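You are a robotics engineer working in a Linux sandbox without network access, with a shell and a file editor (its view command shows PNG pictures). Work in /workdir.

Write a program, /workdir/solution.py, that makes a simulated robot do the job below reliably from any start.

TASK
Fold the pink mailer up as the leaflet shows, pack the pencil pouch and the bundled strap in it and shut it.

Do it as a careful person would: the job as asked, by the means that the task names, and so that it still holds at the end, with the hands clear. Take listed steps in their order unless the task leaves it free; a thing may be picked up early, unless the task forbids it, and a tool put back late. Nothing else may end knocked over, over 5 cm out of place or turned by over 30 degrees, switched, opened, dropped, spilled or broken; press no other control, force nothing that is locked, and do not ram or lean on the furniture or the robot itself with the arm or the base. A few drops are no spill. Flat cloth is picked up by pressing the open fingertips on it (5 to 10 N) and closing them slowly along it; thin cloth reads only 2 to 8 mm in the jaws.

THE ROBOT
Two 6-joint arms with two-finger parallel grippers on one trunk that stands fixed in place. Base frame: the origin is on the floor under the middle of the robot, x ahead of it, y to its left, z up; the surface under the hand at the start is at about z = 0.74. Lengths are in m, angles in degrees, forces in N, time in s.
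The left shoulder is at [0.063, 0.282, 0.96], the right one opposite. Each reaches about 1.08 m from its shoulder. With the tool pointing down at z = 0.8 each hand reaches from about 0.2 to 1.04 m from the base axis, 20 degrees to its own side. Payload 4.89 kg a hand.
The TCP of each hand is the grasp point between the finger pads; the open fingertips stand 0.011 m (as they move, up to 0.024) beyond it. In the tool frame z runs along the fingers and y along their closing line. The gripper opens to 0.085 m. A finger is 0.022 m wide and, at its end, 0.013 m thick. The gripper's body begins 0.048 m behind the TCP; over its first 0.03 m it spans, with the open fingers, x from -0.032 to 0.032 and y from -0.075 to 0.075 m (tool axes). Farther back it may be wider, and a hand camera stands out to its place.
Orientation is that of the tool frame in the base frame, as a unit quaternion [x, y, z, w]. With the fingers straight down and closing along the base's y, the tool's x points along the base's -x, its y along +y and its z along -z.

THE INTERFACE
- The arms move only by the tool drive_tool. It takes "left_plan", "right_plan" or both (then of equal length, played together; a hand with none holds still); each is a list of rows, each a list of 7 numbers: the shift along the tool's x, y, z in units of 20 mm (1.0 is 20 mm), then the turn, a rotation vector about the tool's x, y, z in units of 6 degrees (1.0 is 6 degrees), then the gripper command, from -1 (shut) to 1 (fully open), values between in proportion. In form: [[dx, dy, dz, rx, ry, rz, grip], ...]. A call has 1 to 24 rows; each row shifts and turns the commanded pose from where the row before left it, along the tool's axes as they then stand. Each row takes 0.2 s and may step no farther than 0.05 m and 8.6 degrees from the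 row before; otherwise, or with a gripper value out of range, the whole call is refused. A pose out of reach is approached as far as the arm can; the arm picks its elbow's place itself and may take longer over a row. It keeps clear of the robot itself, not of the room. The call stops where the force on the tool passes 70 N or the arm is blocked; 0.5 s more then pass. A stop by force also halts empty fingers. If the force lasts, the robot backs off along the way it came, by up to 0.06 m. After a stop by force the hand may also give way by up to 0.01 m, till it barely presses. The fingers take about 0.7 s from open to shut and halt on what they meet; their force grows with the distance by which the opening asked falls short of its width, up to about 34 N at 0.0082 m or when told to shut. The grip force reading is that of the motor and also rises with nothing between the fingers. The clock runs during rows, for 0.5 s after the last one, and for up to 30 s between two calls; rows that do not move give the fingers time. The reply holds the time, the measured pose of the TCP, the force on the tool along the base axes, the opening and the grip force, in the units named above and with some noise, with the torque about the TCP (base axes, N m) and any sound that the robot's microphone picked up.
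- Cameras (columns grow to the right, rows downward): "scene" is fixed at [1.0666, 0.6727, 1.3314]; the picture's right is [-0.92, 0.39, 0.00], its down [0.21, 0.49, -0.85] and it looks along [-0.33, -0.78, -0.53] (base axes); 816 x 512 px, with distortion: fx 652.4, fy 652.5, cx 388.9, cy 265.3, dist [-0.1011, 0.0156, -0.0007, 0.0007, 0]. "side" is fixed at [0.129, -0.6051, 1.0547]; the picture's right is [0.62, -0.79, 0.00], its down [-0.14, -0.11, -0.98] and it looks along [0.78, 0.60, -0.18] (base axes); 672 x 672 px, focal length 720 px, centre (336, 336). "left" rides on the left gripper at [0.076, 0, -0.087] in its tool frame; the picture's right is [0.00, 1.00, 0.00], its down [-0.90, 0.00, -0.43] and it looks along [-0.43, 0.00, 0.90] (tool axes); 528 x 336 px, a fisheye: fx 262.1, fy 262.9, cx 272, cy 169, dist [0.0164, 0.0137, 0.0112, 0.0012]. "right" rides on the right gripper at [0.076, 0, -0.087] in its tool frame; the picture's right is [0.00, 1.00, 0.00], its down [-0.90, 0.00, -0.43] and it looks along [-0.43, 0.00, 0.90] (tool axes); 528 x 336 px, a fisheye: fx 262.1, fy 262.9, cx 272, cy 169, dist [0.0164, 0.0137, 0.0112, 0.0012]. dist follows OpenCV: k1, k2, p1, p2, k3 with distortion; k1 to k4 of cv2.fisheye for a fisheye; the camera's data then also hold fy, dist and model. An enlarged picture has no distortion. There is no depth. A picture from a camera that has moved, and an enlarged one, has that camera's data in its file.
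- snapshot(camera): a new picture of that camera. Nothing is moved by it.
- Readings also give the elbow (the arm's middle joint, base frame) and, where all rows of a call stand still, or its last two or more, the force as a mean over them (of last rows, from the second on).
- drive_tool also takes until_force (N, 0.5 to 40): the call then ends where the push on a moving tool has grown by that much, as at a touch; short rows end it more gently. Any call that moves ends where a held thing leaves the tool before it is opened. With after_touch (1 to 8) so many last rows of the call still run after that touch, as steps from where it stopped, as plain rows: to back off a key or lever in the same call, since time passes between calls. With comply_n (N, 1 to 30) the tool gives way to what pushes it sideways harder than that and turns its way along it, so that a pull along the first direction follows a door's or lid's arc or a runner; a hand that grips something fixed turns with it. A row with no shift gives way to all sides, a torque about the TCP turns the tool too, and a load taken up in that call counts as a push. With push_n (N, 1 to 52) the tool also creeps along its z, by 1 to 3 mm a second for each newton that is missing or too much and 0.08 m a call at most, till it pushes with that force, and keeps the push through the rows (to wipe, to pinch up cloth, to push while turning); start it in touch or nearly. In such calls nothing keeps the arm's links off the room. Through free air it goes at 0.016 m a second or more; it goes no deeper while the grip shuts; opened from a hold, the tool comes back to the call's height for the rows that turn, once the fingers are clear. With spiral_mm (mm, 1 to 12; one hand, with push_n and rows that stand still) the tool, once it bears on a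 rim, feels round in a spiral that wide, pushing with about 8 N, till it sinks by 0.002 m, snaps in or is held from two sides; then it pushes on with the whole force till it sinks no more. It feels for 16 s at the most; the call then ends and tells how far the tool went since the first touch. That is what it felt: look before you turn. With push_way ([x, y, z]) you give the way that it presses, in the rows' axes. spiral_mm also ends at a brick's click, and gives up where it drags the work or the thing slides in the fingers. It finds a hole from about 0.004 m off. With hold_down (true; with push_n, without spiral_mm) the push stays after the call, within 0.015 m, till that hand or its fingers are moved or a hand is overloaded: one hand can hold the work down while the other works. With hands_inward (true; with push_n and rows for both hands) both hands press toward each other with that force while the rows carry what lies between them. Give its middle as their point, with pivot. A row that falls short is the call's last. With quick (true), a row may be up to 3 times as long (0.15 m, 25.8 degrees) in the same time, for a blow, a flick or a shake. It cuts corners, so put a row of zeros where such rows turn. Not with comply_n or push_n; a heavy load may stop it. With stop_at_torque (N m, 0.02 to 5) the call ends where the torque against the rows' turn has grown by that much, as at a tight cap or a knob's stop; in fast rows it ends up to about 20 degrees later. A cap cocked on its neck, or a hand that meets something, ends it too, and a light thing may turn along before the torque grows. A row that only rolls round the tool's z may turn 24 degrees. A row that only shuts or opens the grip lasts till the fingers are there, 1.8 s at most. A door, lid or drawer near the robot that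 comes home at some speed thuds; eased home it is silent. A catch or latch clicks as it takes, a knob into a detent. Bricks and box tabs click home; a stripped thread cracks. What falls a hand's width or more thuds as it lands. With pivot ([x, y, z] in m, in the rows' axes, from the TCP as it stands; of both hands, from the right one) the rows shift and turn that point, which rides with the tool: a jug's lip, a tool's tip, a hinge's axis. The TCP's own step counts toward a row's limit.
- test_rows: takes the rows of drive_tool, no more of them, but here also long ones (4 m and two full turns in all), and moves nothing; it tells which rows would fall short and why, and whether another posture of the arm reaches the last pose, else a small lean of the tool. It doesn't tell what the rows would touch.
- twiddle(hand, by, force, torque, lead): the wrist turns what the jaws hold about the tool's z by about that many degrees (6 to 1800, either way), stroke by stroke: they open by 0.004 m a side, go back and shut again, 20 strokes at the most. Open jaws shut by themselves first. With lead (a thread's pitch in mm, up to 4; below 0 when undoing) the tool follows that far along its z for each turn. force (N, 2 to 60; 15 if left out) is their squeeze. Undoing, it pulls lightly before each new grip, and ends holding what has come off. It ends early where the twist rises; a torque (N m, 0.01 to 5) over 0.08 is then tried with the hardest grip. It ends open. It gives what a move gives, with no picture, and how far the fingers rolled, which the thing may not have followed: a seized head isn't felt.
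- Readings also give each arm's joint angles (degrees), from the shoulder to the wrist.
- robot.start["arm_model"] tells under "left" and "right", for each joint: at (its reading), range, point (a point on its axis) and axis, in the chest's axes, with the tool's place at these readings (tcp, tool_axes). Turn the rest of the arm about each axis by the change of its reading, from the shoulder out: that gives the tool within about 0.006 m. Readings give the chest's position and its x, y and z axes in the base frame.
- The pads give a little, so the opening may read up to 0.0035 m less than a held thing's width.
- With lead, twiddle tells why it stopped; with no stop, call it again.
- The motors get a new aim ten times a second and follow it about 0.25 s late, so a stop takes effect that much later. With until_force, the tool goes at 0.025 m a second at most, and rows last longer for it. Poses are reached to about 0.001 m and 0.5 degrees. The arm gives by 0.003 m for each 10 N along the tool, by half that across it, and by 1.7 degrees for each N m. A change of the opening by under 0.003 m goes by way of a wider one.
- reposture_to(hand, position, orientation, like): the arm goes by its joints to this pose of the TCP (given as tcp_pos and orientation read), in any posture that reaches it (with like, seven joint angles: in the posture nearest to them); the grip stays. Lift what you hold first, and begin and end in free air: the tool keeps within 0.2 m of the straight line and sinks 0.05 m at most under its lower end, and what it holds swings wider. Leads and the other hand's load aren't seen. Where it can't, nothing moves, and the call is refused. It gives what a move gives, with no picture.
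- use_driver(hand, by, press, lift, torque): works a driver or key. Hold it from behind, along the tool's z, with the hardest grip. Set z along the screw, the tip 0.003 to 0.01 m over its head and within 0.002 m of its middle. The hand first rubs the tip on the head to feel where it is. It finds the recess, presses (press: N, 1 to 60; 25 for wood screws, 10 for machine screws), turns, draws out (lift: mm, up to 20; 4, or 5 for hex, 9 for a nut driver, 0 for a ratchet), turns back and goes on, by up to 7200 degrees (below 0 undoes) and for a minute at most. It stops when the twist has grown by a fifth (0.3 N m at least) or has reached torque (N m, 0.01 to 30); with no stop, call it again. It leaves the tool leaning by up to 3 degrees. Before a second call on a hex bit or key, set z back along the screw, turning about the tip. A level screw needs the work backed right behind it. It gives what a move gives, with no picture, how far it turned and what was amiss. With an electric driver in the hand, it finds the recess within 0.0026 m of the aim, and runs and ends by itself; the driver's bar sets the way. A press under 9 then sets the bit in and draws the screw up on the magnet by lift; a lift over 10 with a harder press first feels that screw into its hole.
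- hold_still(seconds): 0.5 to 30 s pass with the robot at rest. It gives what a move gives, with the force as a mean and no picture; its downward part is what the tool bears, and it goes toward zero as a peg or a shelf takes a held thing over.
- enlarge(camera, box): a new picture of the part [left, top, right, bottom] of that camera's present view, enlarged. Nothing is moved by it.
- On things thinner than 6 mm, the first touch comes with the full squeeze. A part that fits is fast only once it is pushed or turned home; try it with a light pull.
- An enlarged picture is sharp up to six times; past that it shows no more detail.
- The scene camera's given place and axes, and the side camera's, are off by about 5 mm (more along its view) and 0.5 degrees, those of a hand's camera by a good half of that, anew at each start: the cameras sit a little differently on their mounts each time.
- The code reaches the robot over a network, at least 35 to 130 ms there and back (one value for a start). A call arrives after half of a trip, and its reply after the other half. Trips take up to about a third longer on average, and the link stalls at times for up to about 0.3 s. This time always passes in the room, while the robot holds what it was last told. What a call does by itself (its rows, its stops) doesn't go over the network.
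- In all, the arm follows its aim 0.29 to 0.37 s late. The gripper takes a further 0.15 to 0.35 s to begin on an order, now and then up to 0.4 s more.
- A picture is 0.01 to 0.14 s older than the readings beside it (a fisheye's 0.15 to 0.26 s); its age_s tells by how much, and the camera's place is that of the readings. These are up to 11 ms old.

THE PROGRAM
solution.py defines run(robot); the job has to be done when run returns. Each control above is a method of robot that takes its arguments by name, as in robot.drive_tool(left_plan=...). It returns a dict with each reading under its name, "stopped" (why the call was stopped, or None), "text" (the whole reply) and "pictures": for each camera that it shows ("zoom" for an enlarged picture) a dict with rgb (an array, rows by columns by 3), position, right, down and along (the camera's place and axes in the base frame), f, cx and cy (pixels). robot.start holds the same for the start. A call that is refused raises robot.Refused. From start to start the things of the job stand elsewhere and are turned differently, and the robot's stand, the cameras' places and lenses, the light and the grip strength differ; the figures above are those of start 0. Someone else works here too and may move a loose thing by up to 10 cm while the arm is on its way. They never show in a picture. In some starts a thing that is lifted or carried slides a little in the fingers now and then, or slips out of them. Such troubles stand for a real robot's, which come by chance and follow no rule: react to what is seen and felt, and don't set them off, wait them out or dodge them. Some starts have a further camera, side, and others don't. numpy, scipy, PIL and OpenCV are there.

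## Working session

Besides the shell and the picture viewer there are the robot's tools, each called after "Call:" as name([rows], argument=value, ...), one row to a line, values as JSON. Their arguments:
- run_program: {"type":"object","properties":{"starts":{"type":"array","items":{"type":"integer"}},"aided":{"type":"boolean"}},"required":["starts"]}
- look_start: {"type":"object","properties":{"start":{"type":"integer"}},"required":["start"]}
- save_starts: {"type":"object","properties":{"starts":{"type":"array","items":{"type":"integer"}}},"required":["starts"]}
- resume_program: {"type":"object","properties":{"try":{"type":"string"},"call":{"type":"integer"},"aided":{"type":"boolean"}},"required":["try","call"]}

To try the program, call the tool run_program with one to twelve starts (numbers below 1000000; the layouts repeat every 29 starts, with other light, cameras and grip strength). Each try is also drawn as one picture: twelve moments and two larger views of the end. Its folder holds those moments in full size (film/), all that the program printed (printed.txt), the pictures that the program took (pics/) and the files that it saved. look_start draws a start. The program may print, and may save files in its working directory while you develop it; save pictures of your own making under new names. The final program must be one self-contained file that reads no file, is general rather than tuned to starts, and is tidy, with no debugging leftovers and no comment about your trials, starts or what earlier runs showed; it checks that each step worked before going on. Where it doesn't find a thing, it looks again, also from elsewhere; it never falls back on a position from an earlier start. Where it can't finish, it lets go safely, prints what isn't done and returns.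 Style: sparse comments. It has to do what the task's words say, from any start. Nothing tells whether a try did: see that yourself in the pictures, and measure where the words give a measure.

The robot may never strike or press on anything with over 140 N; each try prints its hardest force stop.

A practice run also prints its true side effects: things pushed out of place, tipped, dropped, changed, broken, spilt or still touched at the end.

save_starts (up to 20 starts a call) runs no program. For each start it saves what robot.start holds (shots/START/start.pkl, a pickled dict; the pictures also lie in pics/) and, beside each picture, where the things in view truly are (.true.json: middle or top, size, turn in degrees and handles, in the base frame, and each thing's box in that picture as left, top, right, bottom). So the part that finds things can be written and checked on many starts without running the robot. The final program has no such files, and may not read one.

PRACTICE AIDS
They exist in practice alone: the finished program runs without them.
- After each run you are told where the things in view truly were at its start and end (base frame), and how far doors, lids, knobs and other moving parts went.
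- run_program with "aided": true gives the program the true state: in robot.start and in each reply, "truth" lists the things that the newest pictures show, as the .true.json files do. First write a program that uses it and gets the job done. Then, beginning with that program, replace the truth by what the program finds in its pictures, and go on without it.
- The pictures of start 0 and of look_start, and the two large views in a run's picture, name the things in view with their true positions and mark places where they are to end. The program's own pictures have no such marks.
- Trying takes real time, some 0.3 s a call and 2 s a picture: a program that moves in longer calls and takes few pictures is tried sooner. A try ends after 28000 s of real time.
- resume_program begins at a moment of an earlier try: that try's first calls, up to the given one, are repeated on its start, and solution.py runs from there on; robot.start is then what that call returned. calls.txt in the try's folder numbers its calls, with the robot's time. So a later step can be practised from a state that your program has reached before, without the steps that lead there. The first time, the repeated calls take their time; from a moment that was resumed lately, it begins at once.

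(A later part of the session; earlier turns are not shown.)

```bash
cd /workdir; ls; ls dev; wc -l dev/*.py
```

```text
dev
pics
runs
shots
solution.py
start0
tmp
core.py
e1.py
e2.py
kin.py
lib0.py
lib1.py
mont.py
ortho.py
p.sh
rig.py
st.py
x1.py
x2.py
x3.py
  224 dev/core.py
   21 dev/e1.py
   10 dev/e2.py
  114 dev/kin.py
   14 dev/lib0.py
   76 dev/lib1.py
   17 dev/mont.py
   20 dev/ortho.py
   63 dev/rig.py
  100 dev/st.py
   21 dev/x1.py
    3 dev/x2.py
    3 dev/x3.py
  686 total
```

```bash
cd /workdir; cat dev/core.py dev/rig.py
```

```text
import numpy as np
from scipy.spatial.transform import Rotation

HANDS = ('left', 'right')
UP = np.array([0., 0., 1.])
FULL = 85.0   # jaw opening, mm
PAD = 6.5     # pad thickness
CARD = 3.0


class Trouble(Exception):
    pass


def vec(*v):
    return np.array(v, float)


def unit(v):
    return np.asarray(v, float) / np.linalg.norm(v)


def turn(axis, degrees):
    return Rotation.from_rotvec(unit(axis) * np.radians(degrees)).as_matrix()


def heading(degrees):
    return vec(np.cos(np.radians(degrees)), np.sin(np.radians(degrees)), 0)


def tool(camera_to, lean_to=0, lean=0):
    """Fingers down, the hand camera toward one azimuth, the hand leaning toward another."""
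    return turn(heading(lean_to + 90), lean) @ turn(UP, camera_to - 180) @ np.diag([-1., 1, -1])


def tip_reach(gap):
    """How far the fingertips stand beyond the TCP."""
    return np.sqrt(57 ** 2 - (max(gap, 0) / 2 - 6.2) ** 2) - 33


class Pose:
    """TCP place (mm), tool axes, and the jaw opening asked for."""

    def __init__(self, p, R, gap):
        self.p, self.R, self.gap = np.asarray(p, float), R, gap

    @classmethod
    def of_tip(cls, point, R, gap=0, x=0, y=0):
        return cls(point - R @ vec(x, y, tip_reach(gap)), R, gap)

    def tip(self):
        return self.p + self.R[:, 2] * tip_reach(self.gap)

    def shifted(self, by):
        return Pose(self.p + by, self.R, self.gap)

    def back(self, by):
        return self.shifted(-by * self.R[:, 2])

    def turned(self, point, axis, degrees):
        Q = turn(axis, degrees)
        return Pose(point + Q @ (self.p - point), Q @ self.R, self.gap)

    def jaws(self, gap):
        return Pose(self.p, self.R, gap)

    def loaded(self, force, torque):
        """The aim at which the yielding arm stands here under this load."""
        give = self.R @ (vec(.15, .15, .3) * (self.R.T @ force))
        twist = Rotation.from_rotvec(-np.radians(1.7) * np.asarray(torque)).as_matrix()
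        return Pose(self.p - give, twist @ self.R, self.gap)

    def pressing(self, point, newtons):
        return self.loaded(UP * newtons, np.cross(point - self.p, UP * newtons) / 1000)


class Frame:
    """An upright frame in the base frame."""

    def __init__(self, origin, yaw):
        self.o, self.yaw, self.R = np.asarray(origin, float), yaw, turn(UP, yaw)

    def out(self, thing):
        if isinstance(thing, Pose):
            return Pose(self.out(thing.p), self.R @ thing.R, thing.gap)
        return self.o + np.asarray(thing) @ self.R.T

    def into(self, thing):
        if isinstance(thing, Pose):
            return Pose(self.into(thing.p), self.R.T @ thing.R, thing.gap)
        return (np.asarray(thing) - self.o) @ self.R


class Linkage:
    """Kinematics of one arm, from the model that the robot gives."""
    JOINTS = [0, 1, 3, 4, 5, 6]

    def __init__(self, start, hand):
        model = start['arm_model'][hand]
        chest, axes = 1000 * vec(*start['chest position']), np.array(start['chest axes'])
        self.home = np.array(model['at'])[self.JOINTS]
        self.low, self.high = np.array(model['range'])[self.JOINTS].T
        self.points = chest + 1000 * np.array(model['point'])[self.JOINTS] @ axes
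        self.axes = np.array([unit(a) for a in np.array(model['axis'])[self.JOINTS] @ axes])
        self.tcp = chest + 1000 * np.array(model['tcp']) @ axes
        self.tool = Rotation.from_matrix((np.array(model['tool_axes']) @ axes).T).as_matrix()

    def forward(self, q):
        """TCP, tool axes, and each joint's point and axis."""
        spins = Rotation.from_rotvec(self.axes * np.radians(q - self.home)[:, None]).as_matrix()
        R, shift, points, axes = np.eye(3), np.zeros(3), [], []
        for point, axis, spin in zip(self.points, self.axes, spins):
            points.append(R @ point + shift)
            axes.append(R @ axis)
            R = R @ spin
            shift = points[-1] - R @ point
        return R @ self.tcp + shift, R @ self.tool, np.array(points), np.array(axes)

    def follow(self, q, pose):
        """The joint angles after going straight to the pose, limits aside; None if out of reach."""
        for _ in range(60):
            p, R, points, axes = self.forward(q)
            miss = np.r_[pose.p - p, 200 * Rotation.from_matrix(pose.R @ R.T).as_rotvec()]
            size = np.linalg.norm(miss)
            if size < 0.5:
                return q
            J = np.vstack([np.cross(axes, p - points).T, 200 * axes.T])
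            change = np.degrees(J.T @ np.linalg.solve(J @ J.T + 25 * np.eye(6), miss * min(1, 70 / size)))
            q = q + change * min(1, 20 / np.abs(change).max())
        return None

    def posture(self, pose):
        """Joint angles for the pose with the elbow up and the wrist as at the start."""
        down = self.tool[:, 2]
        swing = Rotation.align_vectors([pose.R[:, 2]], [down])[0].as_matrix()
        q = self.follow(self.home, Pose(pose.p, swing @ self.tool, 0))
        q = q if q is None else self.follow(q, pose)
        if q is not None:
            q[5] = (q[5] + 180) % 360 - 180
        return q

    def allows(self, q, margin=3):
        return q is not None and bool(np.all(q > self.low + margin) and np.all(q < self.high - margin))


class Arms:
    """Moves the hands through poses in the base frame and keeps track of their aims."""

    def __init__(self, robot):
        self.robot, self.reply, self.heard = robot, robot.start, ''
        self.aim = {}
        self.linkage = {hand: Linkage(robot.start, hand) for hand in HANDS}
        for hand in HANDS:
            self.rebase(hand, self.gap(hand) if self.gap(hand) > 6 else 0)

    def gap(self, hand):
        return min(FULL, 1000 * self.reply[hand + '_opening'])

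    def force(self, hand):
        return vec(*self.reply.get(hand + '_mean force', self.reply[hand + '_wrist_force']))

    def pose(self, hand):
        R = Rotation.from_quat(self.reply[hand + '_orientation']).as_matrix()
        return Pose(1000 * vec(*self.reply[hand + '_tcp_pos']), R, self.gap(hand))

    def joints(self, hand):
        return np.array(self.reply[hand + '_joint angles'])[Linkage.JOINTS]

    def across(self, hand, start, goal):
        """Poses from start to goal: the fingertips go straight, the wrist turns within its limits."""
        arm = self.linkage[hand]
        a, b = arm.posture(start), arm.posture(goal)
        if a is None or not arm.allows(b):
            raise Trouble('the %s hand cannot reach its place' % hand)
        n = int(np.abs(b - a)[3:].max() / 30) + 1
        return [Pose.of_tip(start.tip() + t * (goal.tip() - start.tip()), arm.forward(a + t * (b - a))[1], goal.gap)
                for t in np.arange(1, n) / n] + [goal]

    def rebase(self, hand, gap=None):
        now = self.pose(hand).jaws(self.aim[hand].gap if gap is None else gap)
        if np.linalg.norm(self.force(hand)) > 2:
            now = now.loaded(self.force(hand), self.reply[hand + '_torque'])
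        self.aim[hand] = now

    def rows(self, paths, step, swing):
        at = {hand: self.aim[hand] for hand in paths}
        rows = {hand: [] for hand in paths}
        for goals in zip(*paths.values()):
            legs = {hand: (goal.p - at[hand].p, Rotation.from_matrix(at[hand].R.T @ goal.R).as_rotvec(), goal)
                    for hand, goal in zip(paths, goals)}
            n = max(max(np.linalg.norm(shift) / step, np.degrees(np.linalg.norm(spin)) / swing)
                    for shift, spin, _ in legs.values())
            n = max(1, int(np.ceil(n)))
            for hand, (shift, spin, goal) in legs.items():
                R = at[hand].R
                for gap in np.linspace(at[hand].gap, goal.gap, n + 1)[1:]:
                    grip = np.clip(2 * gap / FULL - 1, -1, 1)
                    rows[hand].append([float(v) for v in (*(R.T @ shift / n / 20), *(np.degrees(spin) / n / 6), grip)])
                    R = R @ Rotation.from_rotvec(spin / n).as_matrix()
                at[hand] = goal
        return rows

    def move(self, paths, step=40, swing=8, **options):
        """Returns why the move was stopped, or None."""
        rows = self.rows(paths, step, swing)
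        plain = not options
        if plain:
            rows = {hand: plan + [[0.] * 6 + plan[-1][6:]] for hand, plan in rows.items()}
        for first in range(0, len(next(iter(rows.values()))), 24):
            plans = {hand + '_plan': plan[first:first + 24] for hand, plan in rows.items()}
            self.reply = self.robot.drive_tool(**plans, **options)
            self.heard += self.reply['text']
            if self.reply['stopped']:
                for hand, plan in rows.items():
                    self.rebase(hand, (plan[first:first + 24][-1][6] + 1) * FULL / 2)
                return self.reply['stopped']
        for hand, path in paths.items():
            self.aim[hand] = path[-1]
            if plain and np.linalg.norm(self.force(hand)) < 2.5:
                self.aim[hand] = self.pose(hand).jaws(path[-1].gap)
        return None

    def wait(self, seconds=0.5):
        self.reply = self.robot.hold_still(seconds=seconds)

np.set_printoptions(precision=1,suppress=True,linewidth=160)
class Rig(Arms):
    def __init__(s,robot):
        if 'arm_model' not in robot.start: robot.start['arm_model']=MODEL
        super().__init__(robot); s.cams={}; s.known={}; s.frame()
    def T(s):
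        T={t['name'].replace('pink mailer ',''):t for t in s.reply['truth']}; s.known.update(T); return T
    def frame(s):
        T=s.T(); m=T['pink mailer']; a=m['yaw']
        if 'left outer wall' in T and 'right outer wall' in T:
            d=np.array(T['right outer wall']['pivot'])-T['left outer wall']['pivot']; a=np.degrees(np.arctan2(d[1],d[0]))
        s.F=Frame([m['centre'][0]*1000,m['centre'][1]*1000,740],a)
    def ang(s,n): s.T(); return s.known[n]['now']
    def at(s,h): return s.F.into(s.aim[h])
    def real(s,h): return s.F.into(s.pose(h))
    def go(s,h,*way,**kw):
        return s.both({h:way},**kw)
    def both(s,paths,loose=False,**kw):
        st=s.move({h:[s.F.out(p) for p in w] for h,w in paths.items()},**kw)
        if 'until_force' in kw: return st
        if st and 'left the tool' in st and 'push_n' not in kw: print('  (lost)'); return s.both({h:w[-1:] for h,w in paths.items()},**kw)
        if st and 'push_n' in kw: print('  stop',str(st)[:100]); return st
        if st: print('  STOP',str(st)[:200]); s.log('abort'); raise SystemExit
        if 'push_n' in kw: return
        for h in paths:
            e=np.linalg.norm(s.pose(h).p-s.F.out(paths[h][-1]).p)
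            if e>4 and not loose: print('  ! off',h,'%.1f'%e,s.force(h),s.reply['text'][-200:] if e>15 else '')
            if e>15 and not loose: s.log('abort'); raise SystemExit
    def push(s,h,n,*way,to=-UP,hold=True,**kw):
        if hold: kw['hold_down']=True
        return s.go(h,*way,push_n=n,push_way=[float(v) for v in s.aim[h].R.T@s.F.R@to],**kw)
    def pin(s,h,pose,n):
        s.go(h,pose.shifted(UP*8)); s.go(h,pose.shifted(-UP*6),until_force=3,step=3); s.push(h,n,*[s.at(h)]*4)
    def lift(s,h,by=60):
        s.rebase(h); s.go(h,s.at(h).shifted(UP*by),loose=True)
    def high(s,h,pose,z=170,**kw):
        a=s.at(h); up=lambda p:p.shifted(UP*max(0,z-p.tip()[2]))
        s.go(h,up(a),*[s.F.into(p) for p in s.across(h,s.F.out(up(a)),s.F.out(up(pose)))],**kw)
    def grip(s,h,gap): s.go(h,s.at(h).jaws(gap))
    def log(s,tag,h=None):
        T=s.T(); m=T.get('pink mailer',s.known['pink mailer'])
        a=' '.join('%s=%.0f'%(''.join(w[0] for w in n.split()),t['now']) for n,t in T.items() if 'now' in t and abs(t['now'])>0.5)
        f=''.join(' %s %s w%.1f g%.0f F%s'%(k[0],s.real(k).tip(),s.gap(k),s.reply[k+'_grasp_force'],s.F.R.T@s.force(k)) for k in ([h] if h else HANDS))
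        snd=[l for l in s.heard.split('\n') if 'sound' in l.lower() or 'click' in l.lower() or 'heard' in l.lower()]; s.heard=''
        print('%s t%.0f%s | box %s y%.0f t%s | %s %s'%(tag,s.reply['time'],f,s.F.into(np.array(m['centre'])*1000).round(0),m['yaw'],m.get('tilt'),a,snd or ''))
    def zoom(s,cam,at=(0,0,30),size=300):
        if cam not in s.cams: s.cams[cam]=s.robot.start.get('pictures',{}).get(cam) or s.robot.snapshot(camera=cam)['pictures'][cam]
        c=s.cams[cam]
        if cam in HANDS:
            p=s.pose(cam); c=dict(c,position=p.p/1000+p.R@[.076,0,-.087],right=p.R@[0,1,0],down=p.R@[-.9,0,-.43],along=p.R@[-.43,0,.9])
        d=s.F.out(at)/1000-c['position']; z=d@c['along']
        u,v=c['cx']+c['f']*(d@c['right'])/z,c['cy']+c['f']*(d@c['down'])/z
        if cam in HANDS:
            q=np.array([u-c['cx'],v-c['cy']])/c['f']; n=np.linalg.norm(q); u,v=q/n*np.arctan(n)*c['f']+[c['cx'],c['cy']]; z=np.linalg.norm(d)
        H,W=c['rgb'].shape[:2]; w=c['f']*size/1000/z/2; hh=w*H/W
        s.robot.enlarge(camera=cam,box=[int(max(0,u-w)),int(max(0,v-hh)),int(min(W,u+w)),int(min(H,v+hh))])

def paddle(point,R,toward,gap=0):
    """Pose whose tip corner/edge that leads in the direction `toward` lies at point."""
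    d=R.T@unit(toward)
    return Pose.of_tip(point,R,gap,x=11*np.clip(d[0]*8,-1,1),y=(gap/2+PAD)*np.clip(d[1]*8,-1,1))
MODEL={'left': {'at': [-4.25, -0.05, 0.0, 112.15, 112.1, 90.0, -4.26], 'range': [[-170.0, 170.0], [-95.0, 112.0], [0.0, 0.0], [2.0, 164.0], [-66.0, 273.0], [-170.0, 170.0], [-175.0, 175.0]], 'point': [[0.06, 0.42, 0.0], [0.0702, 0.2824, 0.0], [0.0702, 0.2824, 0.0], [0.0602, 0.413, 0.425], [0.4224, 0.4399, 0.2775], [0.4318, 0.3133, 0.2775], [0.5315, 0.3207, 0.1775]], 'axis': [[0.0, 0.0, -1.0], [-0.0741, 0.9972, 0.0], [0.0, 0.0, 0.0], [-0.0741, 0.9972, 0.0], [0.0741, -0.9972, 0.0], [0.9972, 0.0741, 0.0], [0.0, 0.0, 1.0]], 'slides': [False, False, False, False, False, False, False], 'tcp': [0.5315, 0.3207, 0.0354], 'tool_axes': [[-1.0, 0.0002, 0.0], [0.0002, 1.0, 0.0], [0.0, 0.0, -1.0]]}, 'right': {'at': [12.19, 11.4, 0.0, 96.14, 107.53, 89.95, 12.19], 'range': [[-170.0, 170.0], [-95.0, 112.0], [0.0, 0.0], [2.0, 164.0], [-66.0, 273.0], [-170.0, 170.0], [-175.0, 175.0]], 'point': [[0.06, -0.42, 0.0], [0.0309, -0.2851, 0.0], [0.0309, -0.2851, 0.0], [0.1406, -0.3954, 0.4166], [0.506, -0.3165, 0.2985], [0.4791, -0.1923, 0.2985], [0.5769, -0.1712, 0.1984]], 'axis': [[0.0, 0.0, 1.0], [-0.2112, 0.9774, 0.0], [0.0, 0.0, 0.0], [-0.2112, 0.9774, 0.0], [0.2112, -0.9774, 0.0], [-0.9774, -0.2112, 0.0002], [-0.0004, 0.0007, -1.0]], 'slides': [False, False, False, False, False, False, False], 'tcp': [0.5768, -0.171, 0.0564], 'tool_axes': [[-1.0, -0.0001, 0.0004], [-0.0001, 1.0, 0.0007], [-0.0004, 0.0007, -1.0]]}}
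```

```bash
cd /workdir; cat dev/st.py dev/x2.py dev/x3.py; cat dev/p.sh dev/mont.py 2>/dev/null || cat p.sh mont.py
```

```text
X_,Y_=vec(1,0,0),vec(0,1,0)
def fwall(X,a,r,n=1.5):
    a=np.radians(a); return vec(X,-54,1.5)+r*vec(0,-np.cos(a),np.sin(a))+n*vec(0,-np.sin(a),-np.cos(a))
def bwall(X,a,r,n=1.5):
    return fwall(X,a,r,n)*[1,-1,1]
def reframe(s):
    s.frame()
def front(s,A='left',B='right',X=35):
    pa=paddle(vec(-10,40,3),tool(135,135,33),-UP)
    R=tool(0,-90,4); near=lambda p,w=FULL:Pose.of_tip(p,R,w,y=w/2)
    pb=near(vec(X,-119,.45))
    s.high(A,pa); s.pin(A,pa,30); s.high(B,pb)
    for N,aa in ((12,(5,10,15,20,25)),(10,(5,10,15,20,25,30,35,40))):
        s.frame()
        s.go(B,pb.shifted(UP*8)); s.go(B,pb.shifted(-UP*.5),step=3)
        s.push(B,N,*[s.at(B)]*5,to=Y_)
        p=s.at(B); a0=s.ang('front wall')
        s.push(B,N,*[p.shifted(fwall(X,a+a0,58.8)-fwall(X,a0,58.8)) for a in aa],to=Y_,step=3); s.log('lift',B)
        s.rebase(B)
        if N==12: s.go(B,s.at(B).shifted(vec(0,-14,-8)),loose=True)
    s.frame()
    def sweep(a):
        if a<=90: return near(fwall(X,a,58.8)-UP*14,np.interp(a,(55,90),(60,30)))
        return near(fwall(X,a,45),30)
    s.go(B,*[sweep(a) for a in (60,70,80,90,100,110,120,130,137,143)],step=8); s.log('over',B)
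    s.go(B,*[sweep(a) for a in (130,115,100,90)]); s.lift(A,30); s.go(A,s.at(A).shifted(vec(-120,0,130))); s.frame()
    g=Pose.of_tip(vec(X,-54,32),tool(0),0)
    s.go(B,g.jaws(30)); s.go(B,g); s.log('pinch',B)
def carry(s,h,to):
    g=s.at(h); tilt=lambda p:p.turned(vec(0,270,0),X_,-14)
    s.go(h,tilt(g),step=10,swing=4); s.wait(1); s.log('tilted',h)
    s.F=to; s.go(h,tilt(g),step=15,swing=3); s.go(h,g,step=10); s.wait(1); s.log('carried',h)
def back(s,A='right',B='left'):
    g=s.at(A)
    s.go(A,g.turned(vec(215,50,0),vec(-145,215,0),16),step=10,swing=4); s.log('rolled',A)
    R=tool(0,180,52)
    push=lambda a,r=187:Pose.of_tip(bwall(-63,a,r,0)+(vec(0,0,-14)*np.cos(np.radians(min(a,90)))+bwall(0,a,0,10)-bwall(0,a,0,0)),R,0)
    p=Pose.of_tip(vec(-60,238,12),R,0); s.high(B,p.shifted(-X_*70)); s.go(B,p.shifted(-X_*70),p); s.log('under',B)
    s.go(A,g,swing=4,step=10); s.grip(A,60); s.go(A,s.at(A).shifted(UP*60)); s.log('rests'); assert s.T()['pink mailer']['centre'][2]<.755
    pa=paddle(vec(45,-20,3),tool(270,0,20),-UP)
    s.high(A,pa,z=100); s.go(A,pa.shifted(UP*25)); s.go(A,pa.shifted(UP*2),step=5); s.push(A,25,*[s.at(A)]*5); s.log('pinned'); s.frame()
    s.go(B,*[push(a) for a in range(15,86,10)],step=25); s.log('85',B)
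    s.go(B,*[push(a) for a in (75,65,55,45,40)]); s.log('free',B)
    s.lift(A,90); s.frame(); pa=paddle(vec(143,-12,3),tool(0,0,27),-UP)
    s.high(A,pa,z=100); s.pin(A,pa,25)
    s.go(B,*[push(a) for a in range(45,136,10)],step=25); s.log('135',B)
    s.go(B,pressb(133,180,-50),pressb(133),step=15); s.log('slid',B)
    overb(s,A,B)
R2=tool(0,90,20); pressb=lambda a,r=50,X=-20:Pose.of_tip(bwall(X,a,r),R2,0,y=PAD*np.sign((R2.T@-Y_)[1]))
def overb(s,A,B):
    s.go(B,*[pressb(a) for a in (150,158,166,174,180)],step=4,loose=True); s.log('over',B)
    s.go(B,pressb(140),Pose.of_tip(vec(-20,65,50),tool(0,90,12)),Pose.of_tip(vec(-20,150,60),tool(0)),Pose.of_tip(vec(-170,140,130),tool(0)),loose=True); s.log('free',B)
    s.lift(A,100); s.log('free')
SIDE={'right':1,'left':-1}; OTHER={'right':'left','left':'right'}
def hold(s,A):
    k=SIDE[A]; s.frame(); out=90-90*k
    g=Pose.of_tip(vec(30*k,-54,32),tool(out+180,out,30),0)
    s.high(A,g.jaws(60),z=130); s.frame(); s.go(A,g.jaws(60).back(50),g.jaws(60)); s.go(A,g,step=3); s.go(A,g); s.frame(); s.log('hold',A)
def release(s,A):
    s.go(A,s.at(A).jaws(60).shifted(-Y_*5)); s.go(A,s.at(A).back(60),s.at(A).back(60).shifted(vec(SIDE[A]*80,0,80)))
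def ears(s,B):
    k=SIDE[B]; out=90-90*k; R=tool(out+180,out,50)
    for j in (1,-1):
        def at(e,r=31 if j>0 else 27):
            u=vec(k*np.cos(np.radians(e)),-j*np.sin(np.radians(e)),0); n=vec(k*np.sin(np.radians(e)),j*np.cos(np.radians(e)),0)
            c=vec(k*87.5,j*54,24)+r*u+1.5*n
            return Pose.of_tip(c,R,0,x=11,y=PAD*np.clip((R.T@-n)[1]*4,-1,1))
        p=at(0).shifted(vec(-k*5,48,0) if j>0 else vec(0,-22,0))
        s.high(B,p.back(70),z=120); s.go(B,p.back(70),p); pass
        s.go(B,*[at(e) for e in range(0,91,15)],step=10); pass
        s.go(B,*[at(e) for e in (105,120,135,145)],step=10); pass
        s.go(B,at(120),at(95),at(95).shifted(X_*k*45),at(95).shifted(X_*k*45).back(50)); s.log('free',B)
def clasp(s,A):
    k=SIDE[A]; g=Pose.of_tip(vec(k*87.5,8,21),tool(270,270,25),0)
    w=g.shifted(X_*k*7).jaws(50)
    s.high(A,w.back(70),z=120); s.go(A,w.back(70),w); s.go(A,g,step=2); s.go(A,g); s.log('clasp',A)
    s.go(A,g.shifted(vec(0,-2,-13)),step=2,loose=True); s.log('pressed',A); s.zoom('scene',(k*87,0,30),150)
def side(s,B,pivot=215,rise=8):
    k=SIDE[B]; A=OTHER[B]; out=90-90*k; g=s.at(A)
    s.go(A,g.turned(vec(-k*pivot,0,0),Y_,-k*rise),step=5); s.log('rolled',A)
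    def on(X,Z,a,L,spin):
        n=vec(-k*np.sin(np.radians(a)),0,np.cos(np.radians(a))); R=turn(heading(out+90),L)@tool(out+180+k*spin)
        return paddle(vec(k*X,-5,Z)-1.5*n,R,n)
    arc=lambda a,L,spin,r=102:on(90.7+r*np.cos(np.radians(a)),1.5+r*np.sin(np.radians(a)),a,L,spin)
    p=arc(12,55,0); s.high(B,p.shifted(X_*k*50),z=90); s.go(B,p.shifted(X_*k*50),p); s.log('under',B); s.zoom('side',(k*170,0,30),200)
    s.both({A:[g],B:[arc(24,55,0)]},step=6,loose=True); s.log('down',B)
    s.go(B,arc(35,55,0),arc(45,53,0),arc(55,48,10),arc(65,42,30),arc(75,36,50),arc(85,32,70),arc(92,30,90),step=12); s.log('90',B)
    for f,L in ((20,28),(40,22),(60,12),(80,0),(95,-10)):
        t=np.radians(min(f,90)); a=np.radians(f)
        s.go(B,on(90.7-6.9*np.sin(t)-40*np.sin(a),60.6+6.9*np.cos(t)+40*np.cos(a),90+f,L,90),step=8)
        if f>50: s.log('f%d'%f,B)
def roll(s,B):
    k=SIDE[B]; out=90-90*k; R=lambda L:tool(270,out,L)
    tip=lambda X,Z,L,gap=0:Pose.of_tip(vec(k*X,-5,Z),R(L),gap,y=(gap/2)*np.sign((R(L).T@(-k*X_))[1]))
    s.go(B,*[tip(44,59,-12,w) for w in (0,8,16,24,32,40,48,56,62)]); s.log('open',B)
    for X,Z,L,w in ((44,48,-5,55),(48,38,0,45),(56,28,0,37),(66,22,0,27),(74,19,0,19),(79,17,0,14),(82.3,13,0,10.4)):
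        s.go(B,tip(X,Z,L,w),step=20,loose=True); s.log('X%d'%X,B)
    s.zoom('side',(k*87,0,50),150)
    s.go(B,s.at(B).jaws(50).shifted(UP*2),loose=True); s.log('open',B); s.go(B,s.at(B).shifted(UP*80),loose=True); s.log('up',B); s.zoom('side',(k*70,0,40),200)

def run(robot):
    s=Rig(robot); front(s); carry(s,'right',Frame([670,60,740],-90)); back(s)

def run(robot):
    s=Rig(robot); clasp(s,'left'); release(s,'right'); s.frame(); ears(s,'right'); side(s,'right'); roll(s,'right')
d=$(ls -d /workdir/runs/* | tail -1); n=$(wc -c < $d/printed.txt); if [ $n -gt 2900 ]; then head -c $((n-2800)) $d/printed.txt | cut -c1-210; fi; echo; tail -1 $d/calls.txt
import sys,glob,os
from PIL import Image,ImageDraw
# mont.py run [glob-ish indices] -> tmp/m.png
run=sorted(glob.glob('/workdir/runs/'+sys.argv[1]+'*'))[-1] if sys.argv[1]!='last' else sorted(glob.glob('/workdir/runs/*'))[-1]
fs=[f for f in sorted(glob.glob(run+'/pics/*.png')) if not os.path.basename(f).startswith('000')]
sel=sys.argv[2] if len(sys.argv)>2 else ':'
if sel=='film': fs=sorted(glob.glob(run+'/film/*.png'))
elif ':' in sel: fs=eval('fs[%s]'%sel)
else: fs=[fs[int(i)] for i in sel.split(',')]
cols=int(sys.argv[3]) if len(sys.argv)>3 else min(3,len(fs)); w=int(sys.argv[4]) if len(sys.argv)>4 else 520
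ims=[Image.open(f) for f in fs]; ims=[i.resize((w,int(w*i.size[1]/i.size[0]))) for i in ims]
rows=[ims[i:i+cols] for i in range(0,len(ims),cols)]; hs=[max(i.size[1] for i in r) for r in rows]
M=Image.new('RGB',(cols*w,sum(hs))); d=ImageDraw.Draw(M); k=0
for j,r in enumerate(rows):
    for i,im in enumerate(r):
        M.paste(im,(i*w,sum(hs[:j]))); d.text((i*w+3,sum(hs[:j])+3),os.path.basename(fs[k]),fill=(255,255,0)); k+=1
M.save('/workdir/tmp/m.png'); print(run,len(fs))
```

```bash
cd /workdir; cat dev/core.py dev/rig.py dev/st.py dev/x3.py > solution.py; ls runs | tail -5; ls start0/pics
```

```text
032_start3
033_start3
034_start3
035_start3
036_start3
000_left.json
000_left.png
000_right.json
000_right.png
000_scene.json
000_scene.png
000_side.json
000_side.png
```

Call:
resume_program(try="036_start3", call=63, aided=true)

```text
start 3: the program ran to its end; ended at 223 s after 44 calls; force stops 0; side effects: order box left front ear is still touched; order box left back ear is still touched; picture: runs/037_start3/film.png
truly, at the start (base frame, m): pink mailer middle [0.749, 0.101, 0.741], turned -94.0 degrees; pencil pouch middle [0.968, 0.3, 0.749], turned -123.0 degrees; pink mailer inside top [0.753, 0.101, 0.743], turned -94.0 degrees; bundled strap middle [0.779, -0.179, 0.748], turned -32.0 degrees; pink mailer left front ear middle [0.674, 0.217, 0.741], turned to -0.0 degrees (shut 90.0, open 0.0); pivot pin middle [0.715, -0.27, 0.763], turned -90.0 degrees; pink mailer right inner wall middle [0.737, -0.084, 0.741], turned to 0.0 degrees (shut 90.0, open 0.0); pink mailer right front ear middle [0.66, -0.005, 0.741], turned to -0.0 degrees (shut 90.0, open 0.0); pink mailer right wall top middle [0.739, -0.052, 0.741],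 turned to 0.0 degrees (shut 90.0, open 0.0); pink mailer left inner wall middle [0.76, 0.286, 0.741], turned to 0.0 degrees (shut 90.0, open 0.0); ball grip middle [0.715, -0.355, 0.758], turned -90.0 degrees; pink mailer left wall top middle [0.758, 0.254, 0.741], turned to 0.0 degrees (shut 90.0, open 0.0); return spring middle [0.785, -0.27, 0.755], turned -90.0 degrees; pink mailer left outer wall middle [0.756, 0.221, 0.741], turned to -0.0 degrees (shut 90.0, open 0.0); pink mailer right outer wall middle [0.741, -0.019, 0.741], turned to -0.0 degrees (shut 90.0, open 0.0); pink mailer front wall middle [0.666, 0.106, 0.741], turned to 0.0 degrees (shut 90.0, open 0.0)
truly, at the end (base frame, m): pink mailer middle [0.664, 0.054, 0.742], turned -91.0 degrees; pencil pouch middle [0.968, 0.3, 0.749], turned -123.0 degrees; pink mailer inside top [0.668, 0.054, 0.743], turned -91.0 degrees; bundled strap middle [0.779, -0.179, 0.748], turned -32.0 degrees; pink mailer left front ear middle [0.635, 0.142, 0.769], turned to 89.2 degrees (shut 90.0, open 0.0); pink mailer left back ear middle [0.697, 0.141, 0.771], turned to 89.3 degrees (shut 90.0, open 0.0); pink mailer left outer wall middle [0.665, 0.174, 0.742], turned to 0.8 degrees (shut 90.0, open 0.0); pink mailer right inner wall middle [0.663, -0.048, 0.811], turned to 35.9 degrees (shut 90.0, open 0.0); pink mailer right lid wing middle [0.723, -0.047, 0.854], turned to -1.2 degrees (shut 90.0, open 0.0); pink mailer left wall top middle [0.666, 0.207, 0.742], turned to 1.0 degrees (shut 90.0, open 0.0); pink mailer right wall top middle [0.663, -0.073, 0.792], turned to 57.6 degrees (shut 90.0, open 0.0); pink mailer right front ear middle [0.634, -0.034, 0.77], turned to 87.4 degrees (shut 90.0, open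 0.0); pink mailer right back ear middle [0.695, -0.036, 0.772], turned to 84.2 degrees (shut 90.0, open 0.0); pink mailer right outer wall middle [0.663, -0.056, 0.765], turned to 51.1 degrees (shut 90.0, open 0.0); pink mailer front wall middle [0.611, 0.054, 0.771], turned to 91.2 degrees (shut 90.0, open 0.0); pink mailer left lid wing middle [0.724, 0.155, 0.853], turned to 1.2 degrees (shut 90.0, open 0.0)
truly, parts that move: pink mailer left front ear turns from 90 (shut) to 0 (open) degrees: -0 at the start, -0.8 to 155.7 on the way, 89.2 at the end; pink mailer right inner wall turns from 90 (shut) to 0 (open) degrees: 0 at the start, -0.7 to 68.2 on the way, 35.9 at the end; pink mailer right front ear turns from 90 (shut) to 0 (open) degrees: -0 at the start, -0.7 to 153.4 on the way, 87.4 at the end; pink mailer right wall top turns from 90 (shut) to 0 (open) degrees: 0 at the start, -1.2 to 98.9 on the way, 57.6 at the end; pink mailer left inner wall turns from 90 (shut) to 0 (open) degrees: 0 at the start, 0 to 0.7 on the way, 0.7 at the end; pink mailer left wall top turns from 90 (shut) to 0 (open) degrees: 0 at the start, 0 to 1 on the way, 1 at the end; pink mailer left outer wall turns from 90 (shut) to 0 (open) degrees: -0 at the start, -0 to 2.7 on the way, 0.8 at the end; pink mailer right outer wall turns from 90 (shut) to 0 (open) degrees: -0 at the start, -5.2 to 90.4 on the way, 51.1 at the end
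4 -1.4] | box [1. 0. 5.] y-91 t2 | lfe=90 riw=12 lbe=90 low=3 rwt=13 lwt=1 row=8 fw=92 llw=1 liw=1 bw=86 rfe=80 rbe=77 
90 t198 r [93.5 -6.3 98.9] w0.0 g19 F[ 0.6 -0.4  0.7] | box [ 1. -1.  2.] y-91 t0 | lfe=90 riw=5 lbe=90 low=1 rwt=15 rlw=-1 lwt=1 row=86 rfe=89 rbe=89 fw=91 llw=1 liw=1 
f60 t202 r [57.4 -5.5 84.2] w0.0 g19 F[ 1.3 -0.1  1.2] | box [ 1. -1.  2.] y-91 t0 | lfe=90 riw=12 lbe=90 low=1 rwt=49 lwt=1 rlw=-1 row=90 rfe=90 rbe=90 fw=91 llw=1 
f80 t204 r [50.2 -4.3 71. ] w0.0 g20 F[-0.3 -0.   1.7] | box [ 1. -1.  1.] y-91 t0 | lfe=90 riw=14 lbe=90 low=1 rwt=67 lwt=1 row=90 rfe=90 rbe=90 rlw=-1 fw=91 bw=87 
f95 t205 r [49.2 -5.1 58.1] w0.0 g20 F[1.2 0.1 1.6] | box [ 1. -1.  1.] y-91 t0 | lfe=90 riw=14 lbe=90 low=1 rwt=84 row=90 rfe=90 lwt=1 rbe=90 fw=91 bw=87 rlw=-1 
open t208 r [73.9 -5.1 65.4] w62.3 g0 F[-0.5  0.4  2. ] | box [ 1. -1.  1.] y-91 t0 | lfe=90 rwt=85 riw=10 lbe=90 low=1 row=90 rfe=90 rbe=90 lwt=1 rlw=-1 fw=91 llw=1 
X44 t209 r [72.4 -5.2 50.3] w55.6 g0 F[-0.8 -0.7  1.1] | box [ 1. -1.  1.] y-91 t0 | rwt=96 riw=11 lfe=90 lbe=90 row=90 low=1 rfe=90 rbe=90 lwt=1 rlw=-1 fw=91 bw=87 llw=1 
X48 t211 r [70.1 -5.7 38.6] w46.1 g2 F[ 0.4 -1.6  2. ] | box [ 1. -1.  1.] y-91 t0 | rwt=99 riw=21 lfe=90 lbe=90 row=90 rfe=90 low=1 rbe=90 lwt=1 rlw=-1 fw=91 bw=87 llw=1 
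  (lost)
X56 t214 r [74.2 -4.9 28.9] w37.9 g1 F[0.6 0.8 3.3] | box [ 1. -1.  1.] y-91 t0 | riw=37 rwt=99 lfe=90 row=90 lbe=90 rfe=90 rbe=90 low=1 lwt=1 fw=91 rlw=-1 bw=87 llw=1 
X66 t215 r [79.7 -4.8 22. ] w26.8 g2 F[1.3 0.3 1.9] | box [ 1. -1.  1.] y-91 t0 | riw=56 rwt=99 row=90 lfe=90 rfe=90 lbe=90 rbe=90 low=1 lwt=1 fw=91 rlw=-1 bw=87 llw=1 
X74 t217 r [81.8 -4.9 21.3] w22.9 g12 F[-1.5  0.9  4.2] | box [ 1. -1.  1.] y-91 t0 | riw=63 rwt=97 row=89 lfe=90 rfe=89 lbe=90 rbe=89 low=1 lwt=1 rlw=-1 fw=91 llw=1 bw=87 
X79 t218 r [82.6 -5.1 21.4] w22.1 g22 F[-5.8  0.6 10.1] | box [ 1. -1.  1.] y-91 t0 | riw=67 rwt=94 row=89 lfe=90 rfe=89 lbe=90 rbe=89 low=1 lwt=1 rlw=-1 fw=91 llw=1 bw=87 
X82 t219 r [82.9 -5.1 21.4] w22.1 g21 F[-7.4 -4.  17.4] | box [ 1. -1.  1.] y-91 t0 | riw=68 rwt=94 row=89 lfe=90 rfe=89 lbe=89 rbe=89 low=1 lwt=1 rlw=-1 fw=91 llw=1 liw=1 
open t221 r [87.5 -4.9 18. ] w49.9 g1 F[-1.1 -0.5  0.2] | box [1. 0. 2.] y-91 t0 | row=89 riw=57 rwt=95 rfe=89 lfe=89 lbe=89 rbe=89 low=1 lwt=1 fw=91 rlw=-1 llw=1 liw=1 
up t222 r [86.7 -4.7 97.4] w49.9 g0 F[-0.6 -0.3  1. ] | box [1. 0. 2.] y-91 t0 | lfe=89 lbe=89 low=1 riw=36 rlw=-1 lwt=1 rwt=58 rfe=87 rbe=84 row=51 fw=91 llw=1 liw=1
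```

```bash
cd /workdir; sh dev/p.sh; python3 dev/mont.py last : 4 420
```

```text
clasp t159 l [-87.5   8.1  20.8] w2.7 g20 F[ 0.7 -0.2  0.5] | box [0. 0. 1.] y-91 t0 | lfe=90 lbe=90 fw=90 rfe=-1 llw=1 bw=78 rwt=1 
pressed t161 l [-86.3   7.   17.1] w3.2 g20 F[-2.  -5.7 17.9] | box [0. 0. 1.] y-91 t0 | lfe=91 lbe=91 fw=90 rfe=-1 llw=1 bw=83 rwt=1 
free t176 r [176.5  20.3  49.1] w0.0 g19 F[ 0.1 -0.2  0.3] | box [1. 0. 1.] y-91 t0 | lfe=91 lbe=90 rwt=1 fw=93 llw=1 bw=85 rbe=77 
free t186 r [176.7 -25.3  48. ] w0.0 g20 F[-0.8 -0.8  0.7] | box [-1.  1.  1.] y-91 t0 | lfe=92 lbe=92 rwt=1 fw=93 llw=1 bw=86 rfe=95 
rolled t188 l [-90.1   6.5  25.5] w3.1 g20 F[-0.9  0.9 -1.6] | box [

107 222.6 s enlarge
/workdir/runs/037_start3 6
```

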